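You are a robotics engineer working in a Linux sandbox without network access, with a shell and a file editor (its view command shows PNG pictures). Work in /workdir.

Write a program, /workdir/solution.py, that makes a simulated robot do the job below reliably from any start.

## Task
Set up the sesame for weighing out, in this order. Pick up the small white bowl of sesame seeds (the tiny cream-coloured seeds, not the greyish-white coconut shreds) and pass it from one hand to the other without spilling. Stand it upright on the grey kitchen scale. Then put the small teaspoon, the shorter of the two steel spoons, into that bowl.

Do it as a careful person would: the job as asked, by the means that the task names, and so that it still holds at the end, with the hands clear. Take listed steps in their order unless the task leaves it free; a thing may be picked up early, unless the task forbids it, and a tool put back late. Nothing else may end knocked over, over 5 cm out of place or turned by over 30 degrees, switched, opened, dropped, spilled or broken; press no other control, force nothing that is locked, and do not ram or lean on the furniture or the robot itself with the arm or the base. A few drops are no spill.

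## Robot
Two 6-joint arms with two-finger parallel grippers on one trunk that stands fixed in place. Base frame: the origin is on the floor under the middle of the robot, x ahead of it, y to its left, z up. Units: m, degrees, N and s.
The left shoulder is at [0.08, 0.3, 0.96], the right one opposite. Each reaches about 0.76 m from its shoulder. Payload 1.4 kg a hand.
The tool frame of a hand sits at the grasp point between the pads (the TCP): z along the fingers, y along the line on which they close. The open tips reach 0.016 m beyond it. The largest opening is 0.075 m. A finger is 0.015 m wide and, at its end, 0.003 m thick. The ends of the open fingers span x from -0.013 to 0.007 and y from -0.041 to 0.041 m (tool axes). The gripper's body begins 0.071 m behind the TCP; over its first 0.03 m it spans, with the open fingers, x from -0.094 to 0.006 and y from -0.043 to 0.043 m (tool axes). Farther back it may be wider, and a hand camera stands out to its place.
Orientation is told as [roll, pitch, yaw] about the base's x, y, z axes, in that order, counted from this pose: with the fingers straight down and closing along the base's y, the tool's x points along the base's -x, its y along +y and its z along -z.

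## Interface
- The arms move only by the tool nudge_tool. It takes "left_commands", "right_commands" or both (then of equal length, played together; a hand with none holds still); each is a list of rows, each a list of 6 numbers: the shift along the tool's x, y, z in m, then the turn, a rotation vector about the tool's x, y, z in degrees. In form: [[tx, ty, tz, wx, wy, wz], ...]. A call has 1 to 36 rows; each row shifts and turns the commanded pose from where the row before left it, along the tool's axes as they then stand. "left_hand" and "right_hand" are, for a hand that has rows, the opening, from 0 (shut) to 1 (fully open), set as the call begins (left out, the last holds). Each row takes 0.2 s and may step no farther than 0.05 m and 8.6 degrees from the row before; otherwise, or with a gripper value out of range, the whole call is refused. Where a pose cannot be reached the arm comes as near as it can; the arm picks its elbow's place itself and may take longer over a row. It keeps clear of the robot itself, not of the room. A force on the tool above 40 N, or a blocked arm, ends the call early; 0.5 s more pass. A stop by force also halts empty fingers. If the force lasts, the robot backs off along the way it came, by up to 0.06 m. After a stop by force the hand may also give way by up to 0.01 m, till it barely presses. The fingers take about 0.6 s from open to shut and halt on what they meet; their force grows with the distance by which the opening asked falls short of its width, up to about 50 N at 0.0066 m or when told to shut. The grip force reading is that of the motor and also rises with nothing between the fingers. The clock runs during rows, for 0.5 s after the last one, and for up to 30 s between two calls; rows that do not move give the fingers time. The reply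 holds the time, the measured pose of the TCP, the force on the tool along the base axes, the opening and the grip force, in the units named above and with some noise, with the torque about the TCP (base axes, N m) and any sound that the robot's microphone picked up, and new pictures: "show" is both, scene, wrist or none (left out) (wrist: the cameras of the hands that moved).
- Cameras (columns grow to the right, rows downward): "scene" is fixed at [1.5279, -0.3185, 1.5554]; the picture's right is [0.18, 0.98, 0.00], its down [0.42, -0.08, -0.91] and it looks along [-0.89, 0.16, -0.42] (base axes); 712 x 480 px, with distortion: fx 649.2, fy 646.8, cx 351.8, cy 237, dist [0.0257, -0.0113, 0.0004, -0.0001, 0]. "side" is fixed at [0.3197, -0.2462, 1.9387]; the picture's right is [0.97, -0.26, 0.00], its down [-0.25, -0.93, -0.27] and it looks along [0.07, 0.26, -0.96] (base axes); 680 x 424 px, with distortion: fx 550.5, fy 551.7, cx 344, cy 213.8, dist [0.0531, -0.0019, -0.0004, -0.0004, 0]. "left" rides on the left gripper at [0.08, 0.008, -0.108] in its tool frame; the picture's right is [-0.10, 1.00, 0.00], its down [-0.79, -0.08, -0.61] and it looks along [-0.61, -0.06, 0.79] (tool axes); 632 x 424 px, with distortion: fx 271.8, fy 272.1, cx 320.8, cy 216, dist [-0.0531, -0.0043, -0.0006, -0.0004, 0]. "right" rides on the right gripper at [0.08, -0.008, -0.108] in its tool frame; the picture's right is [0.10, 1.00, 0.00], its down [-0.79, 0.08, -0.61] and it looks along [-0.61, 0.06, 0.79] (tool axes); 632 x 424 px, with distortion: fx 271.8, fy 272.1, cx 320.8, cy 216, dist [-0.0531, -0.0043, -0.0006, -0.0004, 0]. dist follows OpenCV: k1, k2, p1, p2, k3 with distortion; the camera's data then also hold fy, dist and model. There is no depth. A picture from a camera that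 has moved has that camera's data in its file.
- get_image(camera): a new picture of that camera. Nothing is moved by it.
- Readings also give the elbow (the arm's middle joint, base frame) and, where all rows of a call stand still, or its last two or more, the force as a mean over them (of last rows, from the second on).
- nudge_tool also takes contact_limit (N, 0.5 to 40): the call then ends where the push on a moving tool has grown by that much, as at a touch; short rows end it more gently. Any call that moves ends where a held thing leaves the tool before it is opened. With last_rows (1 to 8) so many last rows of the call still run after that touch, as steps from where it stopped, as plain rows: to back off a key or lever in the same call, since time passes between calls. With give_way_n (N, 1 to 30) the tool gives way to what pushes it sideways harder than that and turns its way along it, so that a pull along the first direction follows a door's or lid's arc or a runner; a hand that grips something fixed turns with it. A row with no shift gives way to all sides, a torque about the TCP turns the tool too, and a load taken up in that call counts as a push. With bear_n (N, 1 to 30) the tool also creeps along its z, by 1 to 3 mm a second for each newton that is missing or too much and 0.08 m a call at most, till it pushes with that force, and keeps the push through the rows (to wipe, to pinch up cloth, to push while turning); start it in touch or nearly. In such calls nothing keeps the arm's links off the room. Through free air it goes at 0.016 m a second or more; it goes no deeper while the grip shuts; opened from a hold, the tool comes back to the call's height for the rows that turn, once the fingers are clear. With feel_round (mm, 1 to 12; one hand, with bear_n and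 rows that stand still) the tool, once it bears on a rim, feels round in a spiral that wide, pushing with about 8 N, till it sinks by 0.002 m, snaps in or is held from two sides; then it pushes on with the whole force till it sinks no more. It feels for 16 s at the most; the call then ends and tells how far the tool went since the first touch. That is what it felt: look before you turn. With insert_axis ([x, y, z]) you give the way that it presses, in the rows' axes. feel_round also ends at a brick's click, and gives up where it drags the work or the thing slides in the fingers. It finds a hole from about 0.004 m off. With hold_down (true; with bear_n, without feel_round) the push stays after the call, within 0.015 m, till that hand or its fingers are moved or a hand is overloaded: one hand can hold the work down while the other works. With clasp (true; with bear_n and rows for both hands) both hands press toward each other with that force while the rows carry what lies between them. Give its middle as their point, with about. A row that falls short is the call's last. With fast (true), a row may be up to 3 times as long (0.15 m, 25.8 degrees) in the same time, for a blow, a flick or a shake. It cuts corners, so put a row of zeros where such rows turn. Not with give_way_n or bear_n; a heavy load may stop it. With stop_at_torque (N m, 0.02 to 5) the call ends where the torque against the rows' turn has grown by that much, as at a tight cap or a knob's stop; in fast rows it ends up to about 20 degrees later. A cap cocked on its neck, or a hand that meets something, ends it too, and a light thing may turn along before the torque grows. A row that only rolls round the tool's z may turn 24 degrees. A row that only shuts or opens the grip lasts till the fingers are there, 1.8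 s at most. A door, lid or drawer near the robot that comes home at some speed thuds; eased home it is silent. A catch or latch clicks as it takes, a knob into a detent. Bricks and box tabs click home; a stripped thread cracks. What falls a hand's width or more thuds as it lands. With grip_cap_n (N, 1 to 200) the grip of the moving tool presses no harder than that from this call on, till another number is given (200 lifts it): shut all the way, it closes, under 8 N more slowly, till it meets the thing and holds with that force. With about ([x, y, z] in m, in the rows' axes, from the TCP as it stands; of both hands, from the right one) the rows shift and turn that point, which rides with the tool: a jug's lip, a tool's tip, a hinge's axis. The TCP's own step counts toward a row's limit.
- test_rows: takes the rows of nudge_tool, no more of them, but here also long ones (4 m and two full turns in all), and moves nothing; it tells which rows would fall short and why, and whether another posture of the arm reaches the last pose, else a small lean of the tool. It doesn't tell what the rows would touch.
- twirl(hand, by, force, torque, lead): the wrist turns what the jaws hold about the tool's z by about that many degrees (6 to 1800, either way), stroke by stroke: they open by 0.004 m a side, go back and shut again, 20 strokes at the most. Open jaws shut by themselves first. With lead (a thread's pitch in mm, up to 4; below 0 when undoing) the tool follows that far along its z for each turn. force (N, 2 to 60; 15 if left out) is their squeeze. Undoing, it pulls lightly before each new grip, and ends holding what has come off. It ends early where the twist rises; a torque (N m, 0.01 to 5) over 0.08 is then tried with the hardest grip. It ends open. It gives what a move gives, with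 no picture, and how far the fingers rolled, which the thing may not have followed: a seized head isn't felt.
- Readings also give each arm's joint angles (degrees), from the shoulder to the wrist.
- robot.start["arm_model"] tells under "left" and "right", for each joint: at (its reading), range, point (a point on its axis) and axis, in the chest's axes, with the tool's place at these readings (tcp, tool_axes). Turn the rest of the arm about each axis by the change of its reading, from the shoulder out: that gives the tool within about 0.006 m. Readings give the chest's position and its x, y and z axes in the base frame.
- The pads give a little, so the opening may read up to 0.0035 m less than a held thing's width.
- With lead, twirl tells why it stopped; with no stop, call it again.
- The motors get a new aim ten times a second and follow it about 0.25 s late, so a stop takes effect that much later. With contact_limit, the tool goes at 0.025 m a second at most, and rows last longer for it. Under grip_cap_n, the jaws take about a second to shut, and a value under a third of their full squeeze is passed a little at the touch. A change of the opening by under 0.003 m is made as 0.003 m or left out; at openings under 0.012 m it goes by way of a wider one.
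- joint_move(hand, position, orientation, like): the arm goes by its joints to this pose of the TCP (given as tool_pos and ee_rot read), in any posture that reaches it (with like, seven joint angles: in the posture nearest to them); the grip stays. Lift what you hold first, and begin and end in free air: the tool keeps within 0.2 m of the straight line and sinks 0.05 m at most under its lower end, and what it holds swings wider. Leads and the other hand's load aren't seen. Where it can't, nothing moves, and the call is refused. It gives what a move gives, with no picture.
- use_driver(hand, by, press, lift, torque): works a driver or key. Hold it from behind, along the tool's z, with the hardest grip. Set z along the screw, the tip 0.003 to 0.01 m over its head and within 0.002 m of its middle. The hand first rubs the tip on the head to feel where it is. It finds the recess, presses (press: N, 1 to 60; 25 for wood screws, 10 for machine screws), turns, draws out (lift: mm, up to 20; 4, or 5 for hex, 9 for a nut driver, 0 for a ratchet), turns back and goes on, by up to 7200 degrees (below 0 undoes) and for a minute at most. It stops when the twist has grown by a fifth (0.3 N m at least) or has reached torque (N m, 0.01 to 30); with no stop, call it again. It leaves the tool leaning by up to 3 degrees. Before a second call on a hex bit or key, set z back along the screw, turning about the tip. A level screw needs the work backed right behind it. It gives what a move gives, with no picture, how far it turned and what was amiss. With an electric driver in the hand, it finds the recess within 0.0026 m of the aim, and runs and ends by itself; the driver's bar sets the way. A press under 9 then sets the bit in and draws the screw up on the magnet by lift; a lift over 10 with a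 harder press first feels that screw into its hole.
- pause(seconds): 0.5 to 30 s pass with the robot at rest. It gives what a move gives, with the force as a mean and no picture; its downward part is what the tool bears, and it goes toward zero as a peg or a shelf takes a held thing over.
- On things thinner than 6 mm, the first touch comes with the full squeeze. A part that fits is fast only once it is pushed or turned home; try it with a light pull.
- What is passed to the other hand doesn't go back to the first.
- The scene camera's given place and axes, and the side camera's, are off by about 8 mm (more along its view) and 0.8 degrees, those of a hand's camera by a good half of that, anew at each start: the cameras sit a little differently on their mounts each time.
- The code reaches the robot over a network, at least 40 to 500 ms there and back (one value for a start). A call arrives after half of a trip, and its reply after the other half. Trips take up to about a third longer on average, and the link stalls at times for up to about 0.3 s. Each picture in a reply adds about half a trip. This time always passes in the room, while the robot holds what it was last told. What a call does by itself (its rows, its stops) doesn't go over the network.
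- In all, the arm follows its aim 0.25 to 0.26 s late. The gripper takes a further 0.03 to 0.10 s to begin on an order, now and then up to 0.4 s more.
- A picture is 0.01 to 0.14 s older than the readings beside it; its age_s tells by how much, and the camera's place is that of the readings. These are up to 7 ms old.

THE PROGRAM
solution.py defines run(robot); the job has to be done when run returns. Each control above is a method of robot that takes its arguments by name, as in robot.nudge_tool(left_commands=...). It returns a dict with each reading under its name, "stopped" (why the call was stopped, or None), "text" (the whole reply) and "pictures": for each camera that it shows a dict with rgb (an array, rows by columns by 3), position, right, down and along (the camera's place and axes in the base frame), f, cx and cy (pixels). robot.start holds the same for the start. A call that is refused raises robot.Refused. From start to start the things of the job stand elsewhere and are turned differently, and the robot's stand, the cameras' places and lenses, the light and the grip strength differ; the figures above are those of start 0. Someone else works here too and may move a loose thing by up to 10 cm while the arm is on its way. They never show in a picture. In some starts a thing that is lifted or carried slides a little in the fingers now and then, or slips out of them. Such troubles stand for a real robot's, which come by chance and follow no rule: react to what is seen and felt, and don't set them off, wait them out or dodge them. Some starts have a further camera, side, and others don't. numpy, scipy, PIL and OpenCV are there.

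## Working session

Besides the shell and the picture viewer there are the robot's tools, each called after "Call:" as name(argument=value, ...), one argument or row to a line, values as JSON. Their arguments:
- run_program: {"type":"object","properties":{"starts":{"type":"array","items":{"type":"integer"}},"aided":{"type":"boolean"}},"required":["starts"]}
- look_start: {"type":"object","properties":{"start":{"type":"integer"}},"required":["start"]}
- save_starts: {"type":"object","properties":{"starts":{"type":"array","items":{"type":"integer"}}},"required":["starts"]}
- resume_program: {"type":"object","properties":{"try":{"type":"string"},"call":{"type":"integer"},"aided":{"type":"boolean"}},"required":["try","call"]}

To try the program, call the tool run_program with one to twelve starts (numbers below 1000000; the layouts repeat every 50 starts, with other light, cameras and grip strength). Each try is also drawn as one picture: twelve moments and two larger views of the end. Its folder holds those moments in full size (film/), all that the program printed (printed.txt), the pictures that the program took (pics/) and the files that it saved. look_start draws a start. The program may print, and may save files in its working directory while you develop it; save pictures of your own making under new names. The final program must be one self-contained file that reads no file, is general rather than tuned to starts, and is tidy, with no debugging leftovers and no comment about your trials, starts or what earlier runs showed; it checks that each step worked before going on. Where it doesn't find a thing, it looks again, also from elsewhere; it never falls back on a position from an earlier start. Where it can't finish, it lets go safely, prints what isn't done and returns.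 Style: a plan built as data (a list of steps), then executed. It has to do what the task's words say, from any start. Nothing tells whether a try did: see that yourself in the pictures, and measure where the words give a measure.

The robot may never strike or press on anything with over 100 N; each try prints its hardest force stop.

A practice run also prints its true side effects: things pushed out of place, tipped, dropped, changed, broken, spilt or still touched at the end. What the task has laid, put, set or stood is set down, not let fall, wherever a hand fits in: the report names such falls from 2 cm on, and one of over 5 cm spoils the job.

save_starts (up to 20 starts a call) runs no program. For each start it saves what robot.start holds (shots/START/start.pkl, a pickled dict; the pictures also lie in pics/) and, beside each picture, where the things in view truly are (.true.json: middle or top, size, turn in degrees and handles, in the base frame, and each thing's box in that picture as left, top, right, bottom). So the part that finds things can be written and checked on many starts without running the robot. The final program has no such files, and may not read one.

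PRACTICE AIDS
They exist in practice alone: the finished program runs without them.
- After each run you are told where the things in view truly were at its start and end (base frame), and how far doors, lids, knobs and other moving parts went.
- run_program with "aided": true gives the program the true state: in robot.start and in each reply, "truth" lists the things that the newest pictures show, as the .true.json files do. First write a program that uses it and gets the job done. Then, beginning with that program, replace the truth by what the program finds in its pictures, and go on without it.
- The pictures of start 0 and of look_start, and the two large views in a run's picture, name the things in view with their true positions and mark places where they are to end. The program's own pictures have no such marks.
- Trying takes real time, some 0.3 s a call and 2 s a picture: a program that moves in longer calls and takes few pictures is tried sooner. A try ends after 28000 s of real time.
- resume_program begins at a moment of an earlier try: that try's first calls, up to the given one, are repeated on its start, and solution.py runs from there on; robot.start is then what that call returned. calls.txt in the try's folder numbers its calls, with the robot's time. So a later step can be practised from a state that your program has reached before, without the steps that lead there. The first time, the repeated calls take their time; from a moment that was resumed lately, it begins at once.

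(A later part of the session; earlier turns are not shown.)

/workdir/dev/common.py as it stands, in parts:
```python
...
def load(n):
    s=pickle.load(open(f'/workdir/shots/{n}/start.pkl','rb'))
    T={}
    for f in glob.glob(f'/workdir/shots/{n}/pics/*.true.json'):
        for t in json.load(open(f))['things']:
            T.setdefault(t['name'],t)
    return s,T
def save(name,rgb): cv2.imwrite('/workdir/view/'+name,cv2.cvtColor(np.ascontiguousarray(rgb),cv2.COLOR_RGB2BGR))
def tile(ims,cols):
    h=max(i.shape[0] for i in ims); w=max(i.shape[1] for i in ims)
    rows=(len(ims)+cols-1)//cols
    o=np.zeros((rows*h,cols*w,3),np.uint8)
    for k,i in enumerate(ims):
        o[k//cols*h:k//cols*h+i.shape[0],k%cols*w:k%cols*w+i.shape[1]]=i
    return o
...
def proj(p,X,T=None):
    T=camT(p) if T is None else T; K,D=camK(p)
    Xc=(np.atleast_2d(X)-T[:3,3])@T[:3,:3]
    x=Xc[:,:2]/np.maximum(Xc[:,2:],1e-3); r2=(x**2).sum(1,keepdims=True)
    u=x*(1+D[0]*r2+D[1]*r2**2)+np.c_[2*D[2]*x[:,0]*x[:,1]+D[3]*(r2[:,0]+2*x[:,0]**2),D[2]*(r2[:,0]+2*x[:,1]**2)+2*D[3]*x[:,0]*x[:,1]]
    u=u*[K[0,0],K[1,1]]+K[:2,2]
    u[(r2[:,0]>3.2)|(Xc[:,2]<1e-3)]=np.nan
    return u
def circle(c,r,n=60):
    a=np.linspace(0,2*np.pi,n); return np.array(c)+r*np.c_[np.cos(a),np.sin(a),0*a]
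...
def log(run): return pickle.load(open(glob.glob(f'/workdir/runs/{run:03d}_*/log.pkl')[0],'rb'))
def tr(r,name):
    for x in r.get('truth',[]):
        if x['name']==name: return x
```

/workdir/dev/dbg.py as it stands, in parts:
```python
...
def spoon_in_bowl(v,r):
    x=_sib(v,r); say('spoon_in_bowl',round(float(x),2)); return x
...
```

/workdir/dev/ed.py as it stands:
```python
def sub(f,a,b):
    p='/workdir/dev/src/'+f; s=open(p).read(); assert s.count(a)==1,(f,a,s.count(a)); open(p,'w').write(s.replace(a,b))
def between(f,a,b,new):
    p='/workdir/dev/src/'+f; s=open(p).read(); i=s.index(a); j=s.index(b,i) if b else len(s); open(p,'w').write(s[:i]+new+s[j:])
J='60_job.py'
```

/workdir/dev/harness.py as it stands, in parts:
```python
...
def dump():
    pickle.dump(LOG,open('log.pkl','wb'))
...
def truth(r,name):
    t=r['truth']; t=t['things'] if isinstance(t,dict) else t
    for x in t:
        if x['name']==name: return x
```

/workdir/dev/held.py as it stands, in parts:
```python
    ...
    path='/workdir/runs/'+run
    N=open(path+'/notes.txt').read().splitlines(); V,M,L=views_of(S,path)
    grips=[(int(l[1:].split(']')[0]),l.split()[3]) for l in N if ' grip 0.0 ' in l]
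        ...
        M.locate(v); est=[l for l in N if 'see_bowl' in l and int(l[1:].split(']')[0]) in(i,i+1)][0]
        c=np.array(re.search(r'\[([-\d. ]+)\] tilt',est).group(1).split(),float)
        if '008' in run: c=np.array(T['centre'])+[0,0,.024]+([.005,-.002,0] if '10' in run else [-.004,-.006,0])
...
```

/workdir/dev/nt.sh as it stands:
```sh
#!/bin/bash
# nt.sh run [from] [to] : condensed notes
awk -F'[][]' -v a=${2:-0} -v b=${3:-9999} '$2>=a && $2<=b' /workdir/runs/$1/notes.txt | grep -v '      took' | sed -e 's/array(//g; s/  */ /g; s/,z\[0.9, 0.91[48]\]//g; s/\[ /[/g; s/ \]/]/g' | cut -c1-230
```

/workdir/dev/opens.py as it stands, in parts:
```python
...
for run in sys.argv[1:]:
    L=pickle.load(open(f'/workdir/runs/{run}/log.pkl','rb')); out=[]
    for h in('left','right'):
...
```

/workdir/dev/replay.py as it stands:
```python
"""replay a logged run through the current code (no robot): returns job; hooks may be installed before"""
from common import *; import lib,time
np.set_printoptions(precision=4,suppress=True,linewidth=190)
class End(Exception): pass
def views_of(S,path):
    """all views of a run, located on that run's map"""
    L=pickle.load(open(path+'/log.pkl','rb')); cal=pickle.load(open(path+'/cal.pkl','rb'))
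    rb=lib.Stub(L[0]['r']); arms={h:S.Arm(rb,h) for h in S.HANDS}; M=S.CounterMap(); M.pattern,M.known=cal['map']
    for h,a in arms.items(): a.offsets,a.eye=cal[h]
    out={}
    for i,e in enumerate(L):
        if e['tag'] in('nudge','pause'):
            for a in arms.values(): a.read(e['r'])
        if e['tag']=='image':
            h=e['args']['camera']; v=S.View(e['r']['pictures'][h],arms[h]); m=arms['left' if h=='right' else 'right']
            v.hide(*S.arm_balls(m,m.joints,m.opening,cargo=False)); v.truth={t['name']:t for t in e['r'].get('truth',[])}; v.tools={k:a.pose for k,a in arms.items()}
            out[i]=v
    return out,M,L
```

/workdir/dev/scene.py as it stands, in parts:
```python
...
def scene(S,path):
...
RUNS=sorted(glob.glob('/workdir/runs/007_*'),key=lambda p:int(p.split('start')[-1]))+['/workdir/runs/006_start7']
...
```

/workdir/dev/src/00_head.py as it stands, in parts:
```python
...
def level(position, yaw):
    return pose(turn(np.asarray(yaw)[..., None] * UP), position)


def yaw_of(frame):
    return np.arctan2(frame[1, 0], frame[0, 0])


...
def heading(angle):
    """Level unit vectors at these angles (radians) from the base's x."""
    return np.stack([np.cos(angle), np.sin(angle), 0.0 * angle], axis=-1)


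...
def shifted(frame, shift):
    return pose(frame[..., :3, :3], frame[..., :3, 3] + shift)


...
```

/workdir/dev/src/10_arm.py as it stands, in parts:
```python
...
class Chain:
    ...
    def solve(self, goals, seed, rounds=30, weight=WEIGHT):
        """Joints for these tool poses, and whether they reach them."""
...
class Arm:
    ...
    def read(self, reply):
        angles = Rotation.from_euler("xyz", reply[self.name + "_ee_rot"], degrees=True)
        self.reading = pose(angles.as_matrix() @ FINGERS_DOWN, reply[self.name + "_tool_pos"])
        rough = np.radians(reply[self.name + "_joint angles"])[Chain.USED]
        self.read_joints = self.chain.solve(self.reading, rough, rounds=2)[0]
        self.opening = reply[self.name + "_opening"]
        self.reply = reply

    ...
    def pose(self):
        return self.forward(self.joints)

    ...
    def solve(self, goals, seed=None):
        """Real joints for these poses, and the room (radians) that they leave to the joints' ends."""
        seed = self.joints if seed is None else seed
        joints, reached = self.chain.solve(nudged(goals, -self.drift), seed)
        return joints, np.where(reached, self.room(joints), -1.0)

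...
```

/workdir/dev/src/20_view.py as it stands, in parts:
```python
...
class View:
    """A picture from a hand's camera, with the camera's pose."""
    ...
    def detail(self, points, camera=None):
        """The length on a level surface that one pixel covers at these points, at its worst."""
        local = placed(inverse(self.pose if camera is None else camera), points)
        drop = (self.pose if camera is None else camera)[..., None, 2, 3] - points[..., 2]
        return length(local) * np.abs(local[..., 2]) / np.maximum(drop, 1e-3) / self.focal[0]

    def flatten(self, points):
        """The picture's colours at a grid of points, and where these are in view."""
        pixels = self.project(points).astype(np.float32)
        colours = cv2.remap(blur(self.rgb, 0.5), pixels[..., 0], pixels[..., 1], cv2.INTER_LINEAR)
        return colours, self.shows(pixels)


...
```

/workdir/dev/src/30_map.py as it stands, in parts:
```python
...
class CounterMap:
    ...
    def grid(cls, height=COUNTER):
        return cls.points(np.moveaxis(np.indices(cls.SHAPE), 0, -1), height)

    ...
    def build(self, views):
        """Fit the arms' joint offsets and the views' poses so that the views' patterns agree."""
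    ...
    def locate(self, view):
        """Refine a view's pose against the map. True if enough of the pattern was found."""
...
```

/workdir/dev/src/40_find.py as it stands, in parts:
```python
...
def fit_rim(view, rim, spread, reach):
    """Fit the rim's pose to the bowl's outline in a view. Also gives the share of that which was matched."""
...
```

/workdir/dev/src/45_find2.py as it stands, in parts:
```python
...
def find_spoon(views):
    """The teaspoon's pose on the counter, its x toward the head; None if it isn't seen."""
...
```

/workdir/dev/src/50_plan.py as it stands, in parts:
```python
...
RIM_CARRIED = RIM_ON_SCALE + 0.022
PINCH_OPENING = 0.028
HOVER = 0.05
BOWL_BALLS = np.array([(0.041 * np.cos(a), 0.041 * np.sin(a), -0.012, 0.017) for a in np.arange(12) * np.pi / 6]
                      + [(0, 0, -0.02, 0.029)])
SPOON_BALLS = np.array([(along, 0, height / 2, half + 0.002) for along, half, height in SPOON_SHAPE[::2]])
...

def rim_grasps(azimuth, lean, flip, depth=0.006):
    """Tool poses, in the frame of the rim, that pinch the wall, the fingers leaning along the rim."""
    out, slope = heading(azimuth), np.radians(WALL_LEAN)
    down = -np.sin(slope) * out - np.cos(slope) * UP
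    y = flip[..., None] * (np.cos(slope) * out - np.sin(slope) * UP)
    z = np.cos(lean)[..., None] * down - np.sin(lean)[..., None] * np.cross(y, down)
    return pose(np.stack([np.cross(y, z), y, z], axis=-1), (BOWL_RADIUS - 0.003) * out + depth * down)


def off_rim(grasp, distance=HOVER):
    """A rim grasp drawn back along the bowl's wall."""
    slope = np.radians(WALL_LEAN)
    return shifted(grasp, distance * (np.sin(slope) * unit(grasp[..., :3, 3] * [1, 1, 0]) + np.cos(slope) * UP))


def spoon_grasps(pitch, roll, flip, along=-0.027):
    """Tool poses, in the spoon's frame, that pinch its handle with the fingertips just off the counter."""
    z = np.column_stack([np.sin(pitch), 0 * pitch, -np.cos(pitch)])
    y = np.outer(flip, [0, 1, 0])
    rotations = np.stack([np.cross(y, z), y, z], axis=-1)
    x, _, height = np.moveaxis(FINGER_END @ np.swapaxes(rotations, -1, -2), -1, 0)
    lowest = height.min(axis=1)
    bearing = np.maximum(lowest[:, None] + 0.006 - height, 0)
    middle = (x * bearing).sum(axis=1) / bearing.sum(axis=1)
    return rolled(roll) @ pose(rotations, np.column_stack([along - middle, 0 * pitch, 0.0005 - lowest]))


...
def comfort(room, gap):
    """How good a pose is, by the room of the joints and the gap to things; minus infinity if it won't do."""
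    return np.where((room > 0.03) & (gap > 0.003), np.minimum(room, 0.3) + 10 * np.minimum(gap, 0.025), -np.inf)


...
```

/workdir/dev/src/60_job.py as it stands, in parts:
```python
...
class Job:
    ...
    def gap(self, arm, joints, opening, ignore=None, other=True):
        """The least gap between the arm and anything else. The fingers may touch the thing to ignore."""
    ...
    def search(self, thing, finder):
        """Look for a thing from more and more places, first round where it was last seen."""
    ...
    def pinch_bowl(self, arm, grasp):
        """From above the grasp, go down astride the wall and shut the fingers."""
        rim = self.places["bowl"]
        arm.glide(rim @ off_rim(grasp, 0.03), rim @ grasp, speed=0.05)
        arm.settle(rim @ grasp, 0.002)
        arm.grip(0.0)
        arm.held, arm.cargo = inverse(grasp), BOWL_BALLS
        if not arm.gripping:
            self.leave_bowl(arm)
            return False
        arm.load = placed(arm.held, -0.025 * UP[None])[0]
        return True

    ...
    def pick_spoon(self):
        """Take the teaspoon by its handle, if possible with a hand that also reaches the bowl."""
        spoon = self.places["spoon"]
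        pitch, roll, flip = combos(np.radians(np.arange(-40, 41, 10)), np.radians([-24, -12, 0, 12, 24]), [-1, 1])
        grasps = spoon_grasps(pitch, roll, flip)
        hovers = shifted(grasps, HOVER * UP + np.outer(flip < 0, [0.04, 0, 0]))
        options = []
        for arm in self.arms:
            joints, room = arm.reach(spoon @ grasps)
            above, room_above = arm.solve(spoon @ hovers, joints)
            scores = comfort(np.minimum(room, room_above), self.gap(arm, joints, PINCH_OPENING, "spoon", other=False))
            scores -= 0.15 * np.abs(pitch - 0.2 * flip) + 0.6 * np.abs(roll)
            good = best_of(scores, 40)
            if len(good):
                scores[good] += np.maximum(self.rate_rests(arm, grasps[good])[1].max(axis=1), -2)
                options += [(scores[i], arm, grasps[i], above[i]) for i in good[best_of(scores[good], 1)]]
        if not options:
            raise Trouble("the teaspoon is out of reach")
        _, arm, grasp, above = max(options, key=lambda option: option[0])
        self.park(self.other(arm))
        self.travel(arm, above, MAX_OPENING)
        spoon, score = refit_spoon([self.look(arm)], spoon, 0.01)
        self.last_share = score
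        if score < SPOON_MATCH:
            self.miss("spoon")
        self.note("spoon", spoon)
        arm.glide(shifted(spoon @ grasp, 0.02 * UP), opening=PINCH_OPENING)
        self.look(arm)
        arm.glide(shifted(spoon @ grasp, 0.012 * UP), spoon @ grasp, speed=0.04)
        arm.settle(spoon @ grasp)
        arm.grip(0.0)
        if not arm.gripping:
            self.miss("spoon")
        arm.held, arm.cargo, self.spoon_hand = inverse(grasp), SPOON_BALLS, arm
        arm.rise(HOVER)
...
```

```bash
cd /workdir/dev && python - <<'EOF'
from ed import *
between('50_plan.py','def rim_grasps','def off_rim','''def rim_grasps(azimuth, lean, flip):
    """Tool poses, in the frame of the rim, that pinch the wall, the fingers leaning along the rim."""
    out, slope = heading(azimuth), np.radians(WALL_LEAN)
    down = -np.sin(slope) * out - np.cos(slope) * UP
    y = flip[..., None] * (np.cos(slope) * out - np.sin(slope) * UP)
    along, lean = np.cross(y, down), lean[..., None]
    z = np.cos(lean) * down - np.sin(lean) * along
    centring = 0.0134 - 0.02 * lean  # puts the middle of the pads square on the curved wall
    return pose(np.stack([np.cross(y, z), y, z], axis=-1),
                (BOWL_RADIUS - 0.003) * out + PINCH_DEPTH * down + centring * along)


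''')
sub('50_plan.py','PINCH_OPENING = 0.028\n','PINCH_OPENING = 0.028\nPINCH_DEPTH = 0.013\nSPOON_OPENING = 0.02\n')
sub('50_plan.py','along=-0.027','along=-0.022')
sub(J,'rim @ off_rim(grasp, 0.03)','rim @ off_rim(grasp, 0.035)')
sub(J,'''            above, room_above = arm.solve(spoon @ hovers, joints)
            scores = comfort(np.minimum(room, room_above), self.gap(arm, joints, PINCH_OPENING, "spoon", other=False))
            scores -= 0.15 * np.abs(pitch - 0.2 * flip) + 0.6 * np.abs(roll)
''','''            above, room_above = arm.solve(spoon @ hovers, joints)
            room = np.min([room, room_above, arm.solve(spoon @ shifted(grasps, 0.025 * UP), joints)[1]], axis=0)
            scores = comfort(room, self.gap(arm, joints, SPOON_OPENING, "spoon", other=False))
            scores -= 0.15 * np.abs(pitch - 0.2 * flip) + 38 * np.abs(roll) ** 3
''')
sub(J,'0.02 * UP), opening=PINCH_OPENING)','0.02 * UP), opening=SPOON_OPENING)')
EOF
cat > t21.py <<'EOF'
from replay import *
S=lib.build()
V,M,L=views_of(S,'/workdir/runs/009_start1')
vs=[]
for i in (83,90,95,99):
    v=V[i]; print(i,M.locate(v),v.truth['teaspoon']['centre'],v.truth['teaspoon']['yaw'],v.truth['teaspoon']['tilt'],'detail',v.detail(np.array([v.truth['teaspoon']['centre']])))
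    for views in ([v],vs+[v]):
        S.find_spoon(views); print('   ',[(np.round(f[:2,3],3).tolist(),round(np.degrees(S.yaw_of(f))),round(s,2)) for f,s in sorted(S.find_spoon.fits,key=lambda x:-x[1])[:3]])
    if i>83: vs.append(v)
EOF
python t21.py; cd ..; dev/nt.sh 009_start1 78 100 | cut -c1-150
```

```text
83 True [0.391, 0.103, 0.907] -87.0 0 detail [0.0007]
    [([0.391, 0.11], -87, np.float64(0.66)), ([0.391, 0.102], 94, np.float64(0.56)), ([0.378, 0.207], 102, np.float64(0.37))]
    [([0.391, 0.11], -87, np.float64(0.66)), ([0.391, 0.102], 94, np.float64(0.56)), ([0.378, 0.207], 102, np.float64(0.37))]
90 True [0.391, 0.103, 0.907] -87.0 0 detail [0.0016]
    [([0.408, 0.108], -105, np.float64(0.45)), ([0.388, 0.193], -116, np.float64(0.41)), ([0.364, 0.212], 103, np.float64(0.33))]
    [([0.408, 0.108], -105, np.float64(0.45)), ([0.388, 0.193], -116, np.float64(0.41)), ([0.364, 0.212], 103, np.float64(0.33))]
95 True [0.391, 0.103, 0.907] -87.0 0 detail [0.0018]
    [([0.391, 0.107], -86, np.float64(0.9)), ([0.39, 0.107], 101, np.float64(0.76)), ([0.394, 0.074], 95, np.float64(0.48))]
    [([0.39, 0.11], -85, np.float64(0.57)), ([0.389, 0.114], 103, np.float64(0.51)), ([0.386, 0.133], 105, np.float64(0.44))]
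99 True [0.391, 0.103, 0.907] -87.0 0 detail [0.0017]
    [([0.392, 0.102], -85, np.float64(0.77)), ([0.391, 0.11], 96, np.float64(0.69)), ([0.744, 0.187], 21, np.float64(0.47))]
    [([0.392, 0.102], -85, np.float64(0.63)), ([0.39, 0.111], 99, np.float64(0.5)), ([0.744, 0.187], 21, np.float64(0.47))]
[79] look left 533 drift [1.2 1.4 -1.3] [0.4 -0.3 0.1] bowl=[0.393, -0.141, 0.943],y-138.0,t0,z[0.918, 0.967] scale=[0.389, -0.147, 0.909],y-86.0,t0 t
[79] see_bowl True 0.97 [0.3941 -0.1395 0.9665] tilt [0. 0.]
[79] ===== pick up the teaspoon t 196.5
[80] travel l p=[0.3682 0.3834 1.1142] q=[-15 0 75 76 90 0] F=[2.0, 0.9, 1.4] o=0.0749
[81] travel r p=[0.3513 0.1265 0.9684] q=[52 45 45 66 70 -40] F=[-3.9, -4.6, -2.6] o=0.0749
[83] look right 535 drift [4.8 -1.7 -2.8] [-0.6 -0.1 -0.2] bowl=[0.393, -0.141, 0.943],y-138.0,t0,z[0.918, 0.967] scale=[0.389, -0.147, 0.909],y-86.0,
[83] RAISED Trouble('the spoon is not where it was') 
[85] ===== find the teaspoon t 218.4
[86] travel r p=[0.368 -0.3839 1.1132] q=[-15 0 75 76 90 0] F=[1.4, -0.6, -0.6] o=0.0749
[88] travel r p=[0.2817 0.0153 1.304] q=[66 0 53 67 102 -91] F=[0.5, -2.3, -4.2] o=0.0749
[90] look right 1221 drift [-2.3 3.2 -2.1] [-0.9 -0.3 0.2] bowl=[0.393, -0.141, 0.943],y-138.0,t0,z[0.918, 0.967] scale=[0.389, -0.147, 0.909],y-86.0,
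[90] note spoon None 0.19
[92] travel r p=[0.3689 -0.382 1.1118] q=[-15 0 75 76 90 0] F=[2.0, 1.1, 2.3] o=0.0749
[93] travel r p=[0.2125 0.0649 1.2594] q=[50 14 40 79 59 61] F=[-1.9, -1.3, -3.4] o=0.0749
[95] look right 1072 drift [0.3 0.2 -2.2] [-0.6 -0.4 -0.] bowl=[0.393, -0.141, 0.943],y-138.0,t0,z[0.918, 0.967] scale=[0.389, -0.147, 0.909],y-86.0,t
[95] note spoon None 0.19
[96] travel r p=[0.3684 -0.3831 1.1135] q=[-15 0 75 76 90 0] F=[2.5, 0.1, 2.4] o=0.0749
[97] travel r p=[0.3331 -0.0319 1.245] q=[56 7 49 74 105 -51] F=[-2.0, -3.3, -5.5] o=0.0749
[99] look right 811 drift [-0.5 1.6 -0.4] [-0.6 0.1 0.3] bowl=[0.393, -0.141, 0.943],y-138.0,t0,z[0.918, 0.967] scale=[0.389, -0.147, 0.909],y-86.0,t0
[99] note spoon ([0.3917, 0.1021, 0.9]), -85) 0.19
[99] ===== pick up the teaspoon t 272.6
[100] travel r p=[0.3941 0.0863 0.9698] q=[45 44 47 67 68 -45] F=[-4.3, -4.1, -1.1] o=0.0749
```

```bash
cd /workdir/dev && cat scene.py; python - <<'EOF'
from common import *
for n in range(0,40,3):
    s,T=load(n); print(n,[(k,t['centre'],t['size'],t['yaw']) for k,t in T.items() if 'spoon' in k and k!='teaspoon'])
print(list(T))
EOF
```

```text
from common import *; import lib,sys,time
np.set_printoptions(precision=3,suppress=True,linewidth=190)
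def scene(S,path):
    L=pickle.load(open(path+'/log.pkl','rb')); rb=lib.Stub(L[0]['r']); arms={h:S.Arm(rb,h) for h in S.HANDS}; views=[]; T={}
    n=int(path.split('start')[-1])
    if n%50<40: T=load(n%50)[1]
    for e in L:
        if e['tag'] in('nudge','pause'):
            for a in arms.values(): a.read(e['r'])
        if e['tag']=='image' and e['args']['camera'] in arms and len(views)<10:
            h=e['args']['camera']; views.append(S.View(e['r']['pictures'][h],arms[h]))
        if len(views)==10: break
    M=S.CounterMap(); c=path+'/map.pkl'
    if os.path.exists(c):
        d=pickle.load(open(c,'rb'))
        for h,a in arms.items(): a.offsets,a.eye=d[h]
        for v,p in zip(views,d['poses']): v.pose=p; v.free=v.free_of_hand()
        M.pattern,M.known=d['map']
    else:
        for a in arms.values(): S.find_fingers(a,[v for v in views if v.arm is a])
        t=time.time(); k=M.build(views); print(path,'linked',len(k),round(time.time()-t),[np.round(np.degrees(a.offsets),1) for a in arms.values()])
        pickle.dump({**{h:(a.offsets,a.eye) for h,a in arms.items()},'poses':[v.pose for v in views],'map':(M.pattern,M.known)},open(c,'wb'))
    return arms,M,views,T
RUNS=sorted(glob.glob('/workdir/runs/007_*'),key=lambda p:int(p.split('start')[-1]))+['/workdir/runs/006_start7']
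if __name__=='__main__':
    S=lib.build(); ims=[]
    for p in RUNS:
        arms,M,views,T=scene(S,p)
        B=S.find_bowls(views,.9485); cr=[S.creaminess(views,b) for b in B]; b=B[int(np.argmax(cr))]
        print(p[-8:],len(B),np.sort(cr)[::-1][:3],'err',(b-T['sesame bowl']['centre'])[:2]*1e3)
        g=M.grid(.907); tot=0; w=0
        for v in views:
            c,s=v.flatten(g); k=s/(v.detail(g)+.001)**4; tot=tot+c*k[...,None]; w=w+k
        ims.append(np.clip(tot/(w[...,None]+1e-9)*1.3,0,255).astype(np.uint8)[:360,80:-20][::-1,::-1])
    save('a.png',cv2.resize(tile(ims,3),None,fx=.8,fy=.8,interpolation=cv2.INTER_AREA))
0 []
3 []
6 []
9 []
12 []
15 []
18 []
21 []
24 []
27 []
30 []
33 []
36 []
39 []
['sesame bowl', 'kitchen scale', 'teaspoon', 'kitchen scale tare button', 'walnut piece', 'walnut half', 'right island unit drawer', 'hob power key']
```

```bash
cd /workdir/dev && cat > t22.py <<'EOF'
from scene import *
S=lib.build(); ims=[]
for p in RUNS[:6]+sorted(glob.glob('/workdir/runs/009_*'))[4:]:
    arms,M,views,T=scene(S,p); t=np.array(T['teaspoon']['centre'][:2])
    def lab(): 
        best={}
        for f,s in S.find_spoon.fits:
            k='tea' if np.linalg.norm(f[:2,3]-t)<.05 else 'far' if f[1,3]>.45 else 'oth'
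            if s>best.get(k,(0,))[0]: best[k]=(round(float(s),2),np.round(f[:2,3],2).tolist())
        return best
    S.find_spoon(views); print(p[-10:],'all',lab())
    out=[]
    for v in views:
        S.find_spoon([v]); b=lab(); out.append('/'.join(str(b.get(k,('-',))[0]) for k in('tea','far','oth')))
    print('    ',' '.join(out))
    g=M.grid(.907); tot=0; w=0
    for v in views:
        c,s=v.flatten(g); k=s/(v.detail(g)+.001)**4; tot=tot+c*k[...,None]; w=w+k
    ims.append(np.clip(tot/(w[...,None]+1e-9)*1.3,0,255).astype(np.uint8)[:400][::-1,::-1])
save('a.png',cv2.resize(tile(ims[:4],2),None,fx=.9,fy=.9,interpolation=cv2.INTER_AREA))
EOF
timeout 550 python t22.py
```

```text
007_start0 all {'tea': (0.71, [0.47, 0.17]), 'oth': (0.48, [0.62, -0.29])}
     0.93/0.4/0.4 0.64/-/0.45 -/-/0.39 0.27/-/0.41 -/-/0.47 -/-/0.51 -/-/0.41 0.77/-/0.5 0.83/-/0.52 -/-/0.54
007_start1 all {'tea': (0.95, [0.35, 0.14]), 'oth': (0.5, [0.63, -0.28])}
     -/-/0.39 -/-/0.38 -/-/0.41 0.57/-/0.42 0.51/-/0.43 -/-/0.53 -/-/0.41 0.96/-/0.48 -/-/0.48 -/-/0.57
007_start2 all {'tea': (0.92, [0.56, -0.04]), 'oth': (0.48, [0.66, -0.43]), 'far': (0.53, [0.73, 0.52])}
     0.78/0.55/0.4 0.9/-/0.4 0.87/-/0.43 0.95/-/0.46 0.93/-/0.55 0.82/-/0.52 0.87/-/0.43 0.84/-/0.41 0.94/-/0.55 0.92/-/0.5
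007_start3 all {'tea': (0.91, [0.49, 0.1]), 'far': (0.6, [0.73, 0.55]), 'oth': (0.4, [0.66, -0.4])}
     0.88/0.63/0.43 0.74/-/0.37 0.78/-/0.37 0.66/-/0.58 0.96/-/0.44 0.33/-/0.4 0.46/-/0.41 0.86/-/0.37 0.89/-/0.44 -/-/0.45
007_start4 all {'tea': (0.84, [0.49, 0.25]), 'oth': (0.48, [0.69, -0.21])}
     0.82/-/0.51 0.95/-/0.45 0.82/-/0.45 -/-/0.46 0.44/-/0.56 -/-/0.47 -/-/0.39 0.81/-/0.44 0.72/-/0.33 -/-/0.5
007_start8 all {'tea': (0.91, [0.49, 0.18]), 'oth': (0.47, [0.63, -0.28]), 'far': (0.4, [0.66, 0.67])}
     0.96/0.46/0.54 0.85/-/0.5 0.64/-/0.39 -/-/0.43 0.57/-/0.52 -/-/0.53 0.57/-/0.41 0.83/-/0.46 0.83/-/0.4 -/-/0.57
/workdir/runs/009_start5 linked 10 12 [array([ 0.8,  0.3, -0.4,  1.3,  1.5,  0.3]), array([ 0.5,  0.1, -0. ,  1.4,  1.7, -1.8])]
009_start5 all {'tea': (0.77, [0.44, 0.13]), 'oth': (0.47, [0.67, -0.33]), 'far': (0.44, [0.78, 0.63])}
     0.96/0.53/0.36 0.94/-/0.38 0.85/-/0.38 0.71/-/0.43 0.65/-/0.55 -/-/0.49 -/-/0.4 0.92/-/0.37 0.9/-/0.41 -/-/0.43
/workdir/runs/009_start6 linked 10 12 [array([-1.7, -0.9,  2.4,  3.6, -0.8, -0.9]), array([ 1.5, -0.4,  0.8,  1.1,  0.5,  1.4])]
009_start6 all {'tea': (0.86, [0.53, 0.16]), 'far': (0.51, [0.69, 0.63]), 'oth': (0.43, [0.67, -0.31])}
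     0.92/0.52/0.58 0.54/-/0.37 0.92/-/0.32 -/-/0.44 0.65/-/0.55 0.49/-/0.46 0.74/-/0.41 0.8/-/0.37 0.66/-/0.4 -/-/0.43
```

View /workdir/view/a.png

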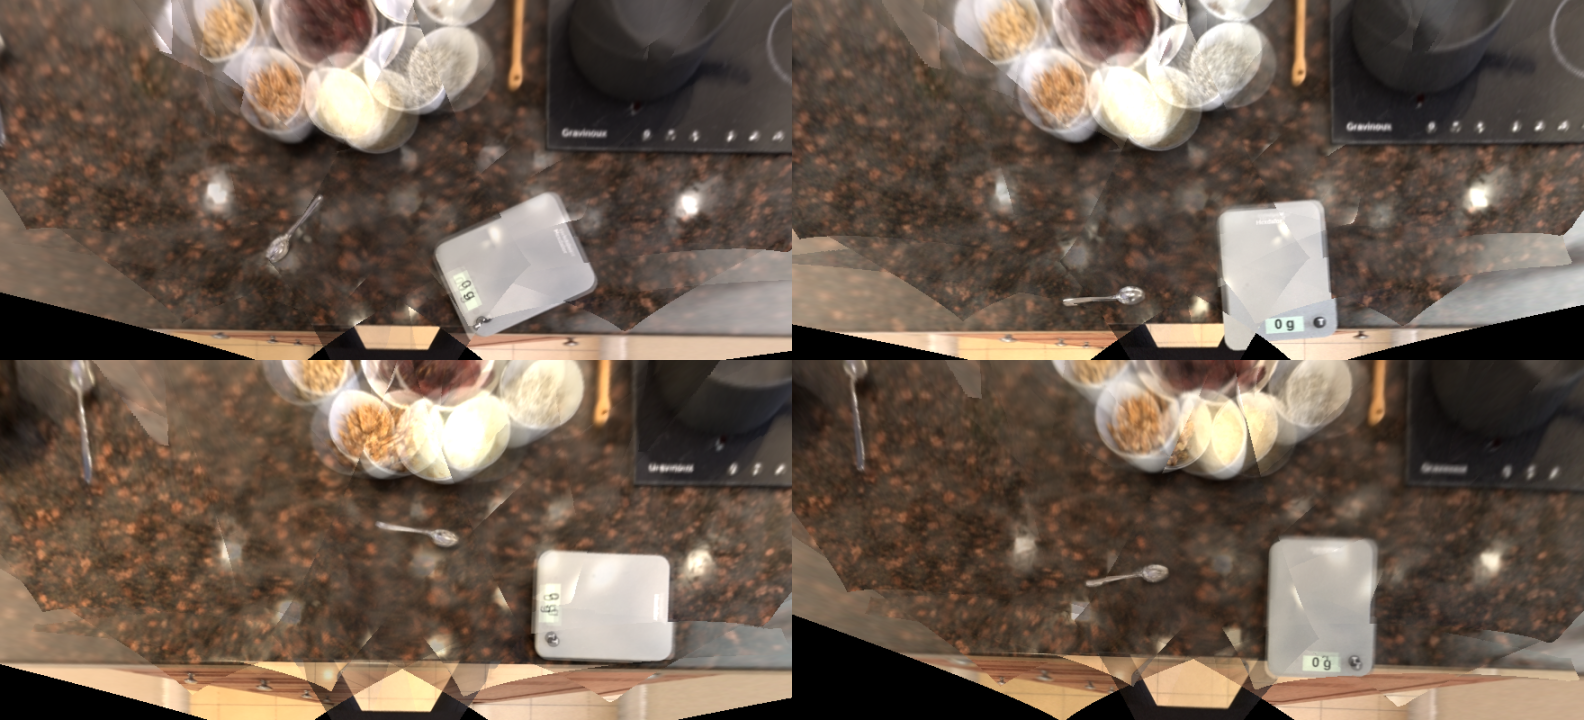

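```bash
cd /workdir/dev && cat > t23.py <<'EOF'
from replay import *; import re
S=lib.build(); D=[]
for path in sorted(glob.glob('/workdir/runs/00[89]_*')):
    V,M,L=views_of(S,path); N=open(path+'/notes.txt').read().splitlines()
    for l in N:
        if 'see_bowl True' not in l: continue
        i=int(l[1:].split(']')[0]); c=np.array(re.search(r'\[([-\d. ]+)\] tilt',l).group(1).split(),float)
        if i not in V or abs(c[2]-.9665)>.0002: continue
        v=V[i]; M.locate(v); rim,sh=S.fit_rim(v,S.level(c,0.),(0.01,0.01,0,0,0),.008)
        T=v.truth.get('teaspoon'); B=v.truth.get('sesame bowl')
        near=T is not None and np.linalg.norm(np.array(T['centre'][:2])-B['centre'][:2])<.07
        if near and T['centre'][2]>.98: continue
        D.append(dict(name=path[-9:].replace('start','')+f':{i}',rgb=v.rgb,pose=v.pose,free=v.free,focal=v.focal,centre=v.centre,distortion=v.distortion,size=v.size,rim=rim,has=near,yaw=T and T['yaw']))
pickle.dump(D,open('inbowl.pkl','wb'))
EOF
cat > t24.py <<'EOF'
from common import *; import lib
S=lib.build(); D=pickle.load(open('inbowl.pkl','rb')); ims=[]
for d in sorted(D,key=lambda d:not d['has']):
    v=S.View.__new__(S.View); v.__dict__.update(d)
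    x,y=np.meshgrid(np.linspace(.11,-.11,220),np.linspace(.11,-.11,220),indexing='ij')
    c,s=v.flatten(np.stack([x,y,0*x],-1)+d['rim'][:3,3]); im=np.clip(c,0,255).astype(np.uint8)
    sc=S.spoon_in_bowl(v,d['rim']); cv2.putText(im,d['name']+f' {sc:.2f}',(3,14),0,.5,(255,255,0),1); ims.append(im)
save('a.png',tile(ims,6))
EOF
python t23.py && python t24.py
```

```text
(no output)
```

View /workdir/view/a.png

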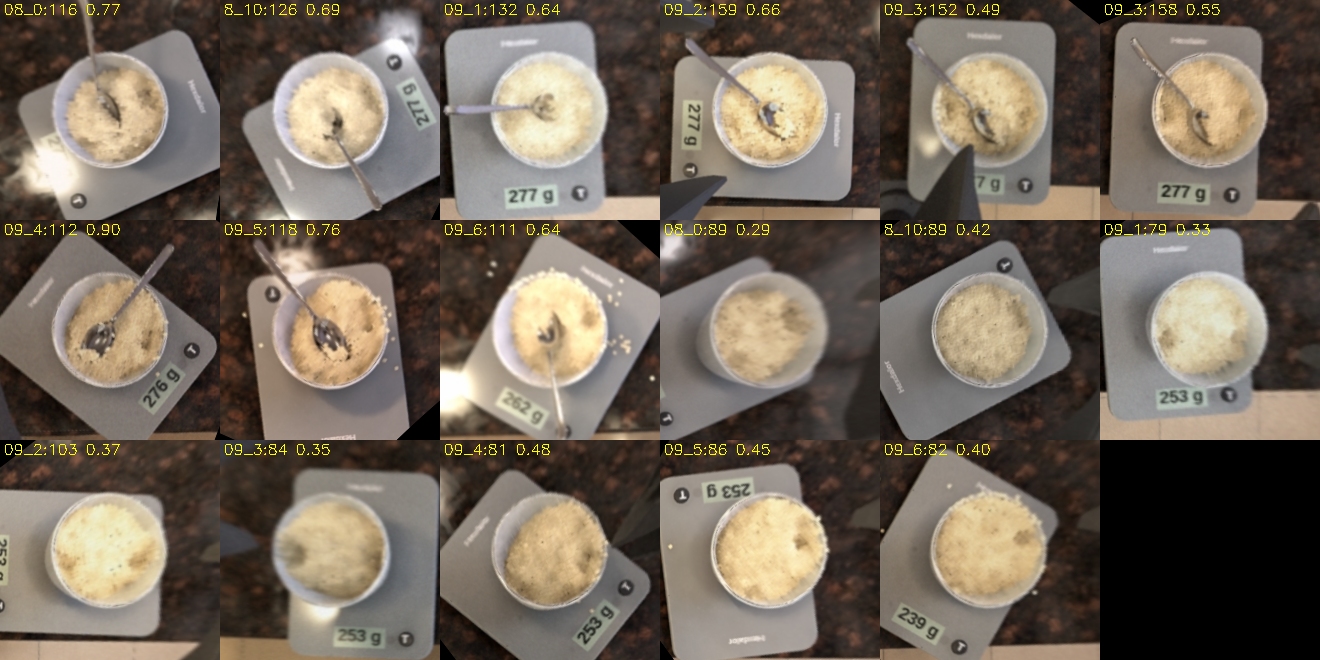

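```bash
cd /workdir/dev && python - <<'EOF'
from common import *
L=pickle.load(open('/workdir/runs/009_start6/log.pkl','rb'))
for i in (82,111): print([t for t in L[i]['r']['truth'] if 'sesame' in t['name']])
EOF
cd ..; dev/nt.sh 009_start5 38 86 | cut -c1-170; ls runs/009_start5 runs/009_start5/film
```

```text
[{'name': 'sesame bowl', 'centre': [0.455, -0.118, 0.943], 'size': [0.115, 0.114, 0.049], 'yaw': -146.0, 'tilt': 0, 'foot_top_z': [0.918, 0.967]}]
[{'name': 'sesame bowl', 'centre': [0.455, -0.118, 0.943], 'size': [0.115, 0.114, 0.049], 'yaw': -146.0, 'tilt': 0, 'foot_top_z': [0.918, 0.967]}]
[38] note scale ([0.46 , -0.093, 0.918]), 96) 0.81
[38] note bowl ([0.685 , 0.012 , 0.9485]), 0) 0.0
[38] note spoon ([0.4433, 0.1289, 0.9]), -94) 0.0
[38] ===== pick up the bowl t 73.4
[39] travel l p=[0.6164 -0.0129 0.9905] q=[28 52 40 39 76 -46] F=[-7.6, 3.3, -1.9] o=0.0281
[41] look left 238 drift [1.5 3.1 -1.9] [0.5 0.1 0.2] bowl=[0.687, 0.014, 0.925],y-90.0,t0,z[0.9, 0.949] scale=[0.463, -0.092, 0.909],y97.0,t0 teaspoon=[0.446, 0.129, 0.9
[41] see_bowl True 0.82 [0.6864 0.0086 0.9485] tilt [0. 0.]
[42] glide l p=[0.6356 -0.0089 0.9444] q=[27 56 42 33 75 -46] F=[-1.9, 0.4, 0.8] o=0.0281 err=[1.5 -0.4 -1.4] [-0.1 -0. -0.]
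[44] settle l p=[0.6385 -0.0099 0.9439] q=[27 57 41 33 75 -46] F=[-7.8, 3.0, -1.7] o=0.0281 err=[-1.5 0.5 -0.8] [0. 0.1 -0.1]
[45] grip 0.0 l p=[0.6397 -0.0097 0.9447] q=[27 57 40 33 74 -46] F=[4.4, -2.1, 2.5] o=0.004
[46] glide l p=[0.6199 -0.0145 0.9714] q=[29 54 39 38 75 -45] F=[-6.1, 3.8, -6.2] o=0.0042 err=[-0.4 -1.3 11.6] [-0.2 -1.1 0.1]
[48] settle l p=[0.6185 -0.016 0.9817] q=[29 54 38 39 76 -45] F=[7.4, -2.7, -0.4] o=0.004 err=[1.1 0.2 1.3] [-0.3 -0.4 -0.2]
[49] ===== pass the bowl to the other hand t 111.6
[50] glide l p=[0.4306 0.0795 0.9797] q=[20 13 98 44 45 -90] F=[2.7, -0.6, -1.9] o=0.004 err=[0. -1.8 3.3] [-0.5 -0.5 -0.3]
[52] settle l p=[0.43 0.0779 0.9821] q=[20 13 98 44 45 -90] F=[5.2, -0.7, -0.7] o=0.004 err=[0.6 -0.2 1.] [-0.1 -0.3 0.]
[53] travel r p=[0.4998 -0.0121 1.0279] q=[27 37 52 56 75 23] F=[-5.5, -3.2, -4.1] o=0.0277
[55] look right 384 drift [2.1 -2.5 -0.2] [-0.2 0.1 -0.2] bowl=[0.482, 0.061, 0.964],y-138.0,t6,z[0.932, 0.996] scale=[0.463, -0.092, 0.909],y97.0,t0 teaspoon=[0.446, 0.1
[56] see_bowl True 1.0 [0.4791 0.058 0.9884] tilt [-2. -5.4]
[57] glide l p=[0.429 0.0806 0.9828] q=[17 13 100 43 38 -90] F=[-1.2, 0.6, -0.4] o=0.004 err=[1.5 -1.3 -0.7] [-0.1 -0.4 0.1]
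[57] settle l p=[0.429 0.0806 0.9828] q=[17 13 100 43 38 -90] F=[-1.2, 0.6, -0.4] o=0.004 err=[1.5 -1.3 -0.7] [-0.1 -0.4 0.1]
[59] look right 421 drift [1.9 -2.5 -0.3] [-0.3 0. -0.2] bowl=[0.48, 0.062, 0.965],y-138.0,t0,z[0.94, 0.99] scale=[0.463, -0.092, 0.909],y97.0,t0 teaspoon=[0.446, 0.129, 
[60] see_bowl True 1.0 [0.4787 0.0613 0.9891] tilt [-0.1 -0.3]
[61] glide r p=[0.4916 0.0097 0.9792] q=[30 35 65 44 77 26] F=[4.2, 0.7, 1.4] o=0.0277 err=[0.7 1. 4.2] [0.5 -0.6 -0.]
[63] settle r p=[0.4919 0.0112 0.9831] q=[30 35 66 43 77 26] F=[3.2, 1.7, 0.4] o=0.0277 err=[0.4 -0.6 0.3] [-0.2 0.1 0.]
[64] grip 0.0 r p=[0.4913 0.0103 0.9827] q=[30 35 66 43 76 23] F=[2.3, 0.3, -0.3] o=0.0039
[67] grip 0.022 l p=[0.4298 0.0808 0.9835] q=[17 13 100 42 38 -90] F=[1.7, -0.7, 0.7] o=0.022
[68] glide l p=[0.4108 0.0888 1.0289] q=[17 8 95 53 37 -91] F=[0.5, -0.2, -2.5] o=0.022 err=[-0.7 -0.2 -0.1] [0.2 0.1 0.3]
[69] ===== stand the bowl on the scale t 148.0
[70] travel l p=[0.3693 0.384 1.1136] q=[-15 0 75 76 90 0] F=[-0.6, -0.9, -3.9] o=0.022
[71] glide r p=[0.4757 -0.1432 0.9781] q=[11 20 87 43 65 7] F=[-0.4, 1.4, -4.0] o=0.0036 err=[0.7 0.3 5.] [0.4 -0.1 -0.]
[73] settle r p=[0.4756 -0.1439 0.9828] q=[11 20 86 44 65 7] F=[-0.2, 1.2, -3.8] o=0.0036 err=[0.8 1.1 0.2] [0.1 -0.3 0.2]
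[74] travel l p=[0.4268 0.0046 1.227] q=[49 10 62 49 107 -69] F=[0.3, 0.6, 1.4] o=0.075
[76] look left 463 drift [-0.8 0. -2.6] [0.5 -0.1 -0.2] bowl=[0.463, -0.089, 0.968],y-140.0,t3,z[0.94, 0.996] scale=[0.463, -0.092, 0.909],y97.0,t0 teaspoon=[0.446, 0.129
[77] see_bowl True 0.98 [0.4611 -0.0913 0.9934] tilt [3.1 -2.2]
[77] note scale ([0.46 , -0.093, 0.918]), 96) 0.65
[78] glide r p=[0.4741 -0.1474 0.9651] q=[12 19 92 38 67 6] F=[4.7, -0.7, -1.2] o=0.0035 err=[0.9 1.6 2.5] [0.1 -0.6 -0.1]
[79] settle r p=[0.474 -0.147 0.9652] q=[12 19 92 38 67 6] F=[2.3, 0.0, -3.4] o=0.0036 err=[1. 1.1 2.4] [0.2 -0.6 -0.1]
[80] glide r p=[0.4755 -0.1464 0.9612] q=[12 19 93 36 67 6] F=[5.2, 0.9, -1.0] o=0.0036 err=[-0.5 0.6 -2.5] [-0.1 -0.1 0.3]
[81] glide r p=[0.4753 -0.1463 0.9606] q=[12 18 94 36 68 6] F=[4.5, -0.4, 0.7] o=0.0036 err=[-0.2 0.5 -1.9] [0. 0.3 0.2]
[81] note bowl ([0.46 , -0.093 , 0.9665]), -37) 0.98
[83] grip 0.022 r p=[0.4748 -0.1464 0.9604] q=[12 18 94 36 67 6] F=[3.5, -1.0, 0.3] o=0.0216
[84] glide r p=[0.4812 -0.1669 1.0098] q=[9 18 83 47 65 2] F=[-3.8, 0.4, -1.7] o=0.0216 err=[-0.9 0.1 -4.2] [-0.2 1. -0.5]
[86] look left 565 drift [-0.8 0.4 -2.6] [0.4 -0.1 -0.2] bowl=[0.466, -0.095, 0.943],y-141.0,t0,z[0.918, 0.967] scale=[0.463, -0.092, 0.909],y97.0,t0 teaspoon=[0.446, 0.1
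[86] see_bowl True 1.0 [0.4624 -0.0978 0.9665] tilt [0. 0.]
[86] ===== pick up the teaspoon t 185.9
runs/009_start5:
cal.pkl
calls.txt
film
film.png
log.pkl
map.pkl
notes.txt
pics
printed.txt
solution.py

runs/009_start5/film:
00_0s.png
01_18s.png
02_29s.png
03_48s.png
04_67s.png
05_101s.png
06_119s.png
07_140s.png
08_169s.png
09_202s.png
10_229s.png
11_264s.png
```

```bash
cd /workdir/dev && cat > crops.py <<'EOF'
"""crops.py run calls... : crops round the sesame bowl"""
from common import *; import sys
def crop(r,label,size=300):
    cam,p=list(r['pictures'].items())[0]; T=tr(r,'sesame bowl'); im=np.array(p['rgb'])
    if T is None: return np.zeros((size,size,3),np.uint8)
    uv=proj(p,circle(np.array(T['centre'])+[0,0,.02],.08)); uv=uv[np.isfinite(uv).all(1)]
    c=(uv.min(0)+uv.max(0))/2; h=(uv.max(0)-uv.min(0)).max()/2; s=size/(2*h)
    o=cv2.warpAffine(im,np.array([[s,0,size/2-s*c[0]],[0,s,size/2-s*c[1]]]),(size,size),flags=cv2.INTER_CUBIC)
    cv2.putText(o,f"{label}{cam[0]} t{T['tilt']}",(3,14),0,.5,(255,255,0),1); return o
if __name__=='__main__':
    ims=[]
    for spec in sys.argv[1:]:
        run,calls=spec.split(':'); L=pickle.load(open(f'/workdir/runs/{run}/log.pkl','rb'))
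        idx=[i for i,e in enumerate(L) if e['r'].get('pictures') and int(calls.split('-')[0])<=i<=int(calls.split('-')[1])] if '-' in calls else map(int,calls.split(','))
        ims+=[crop(L[i]['r'],str(i)) for i in idx]
    save('a.png',tile(ims,5))
EOF
python crops.py 009_start5:41,55,59,76,86 009_start4:40-82
```

```text
(no output)
```

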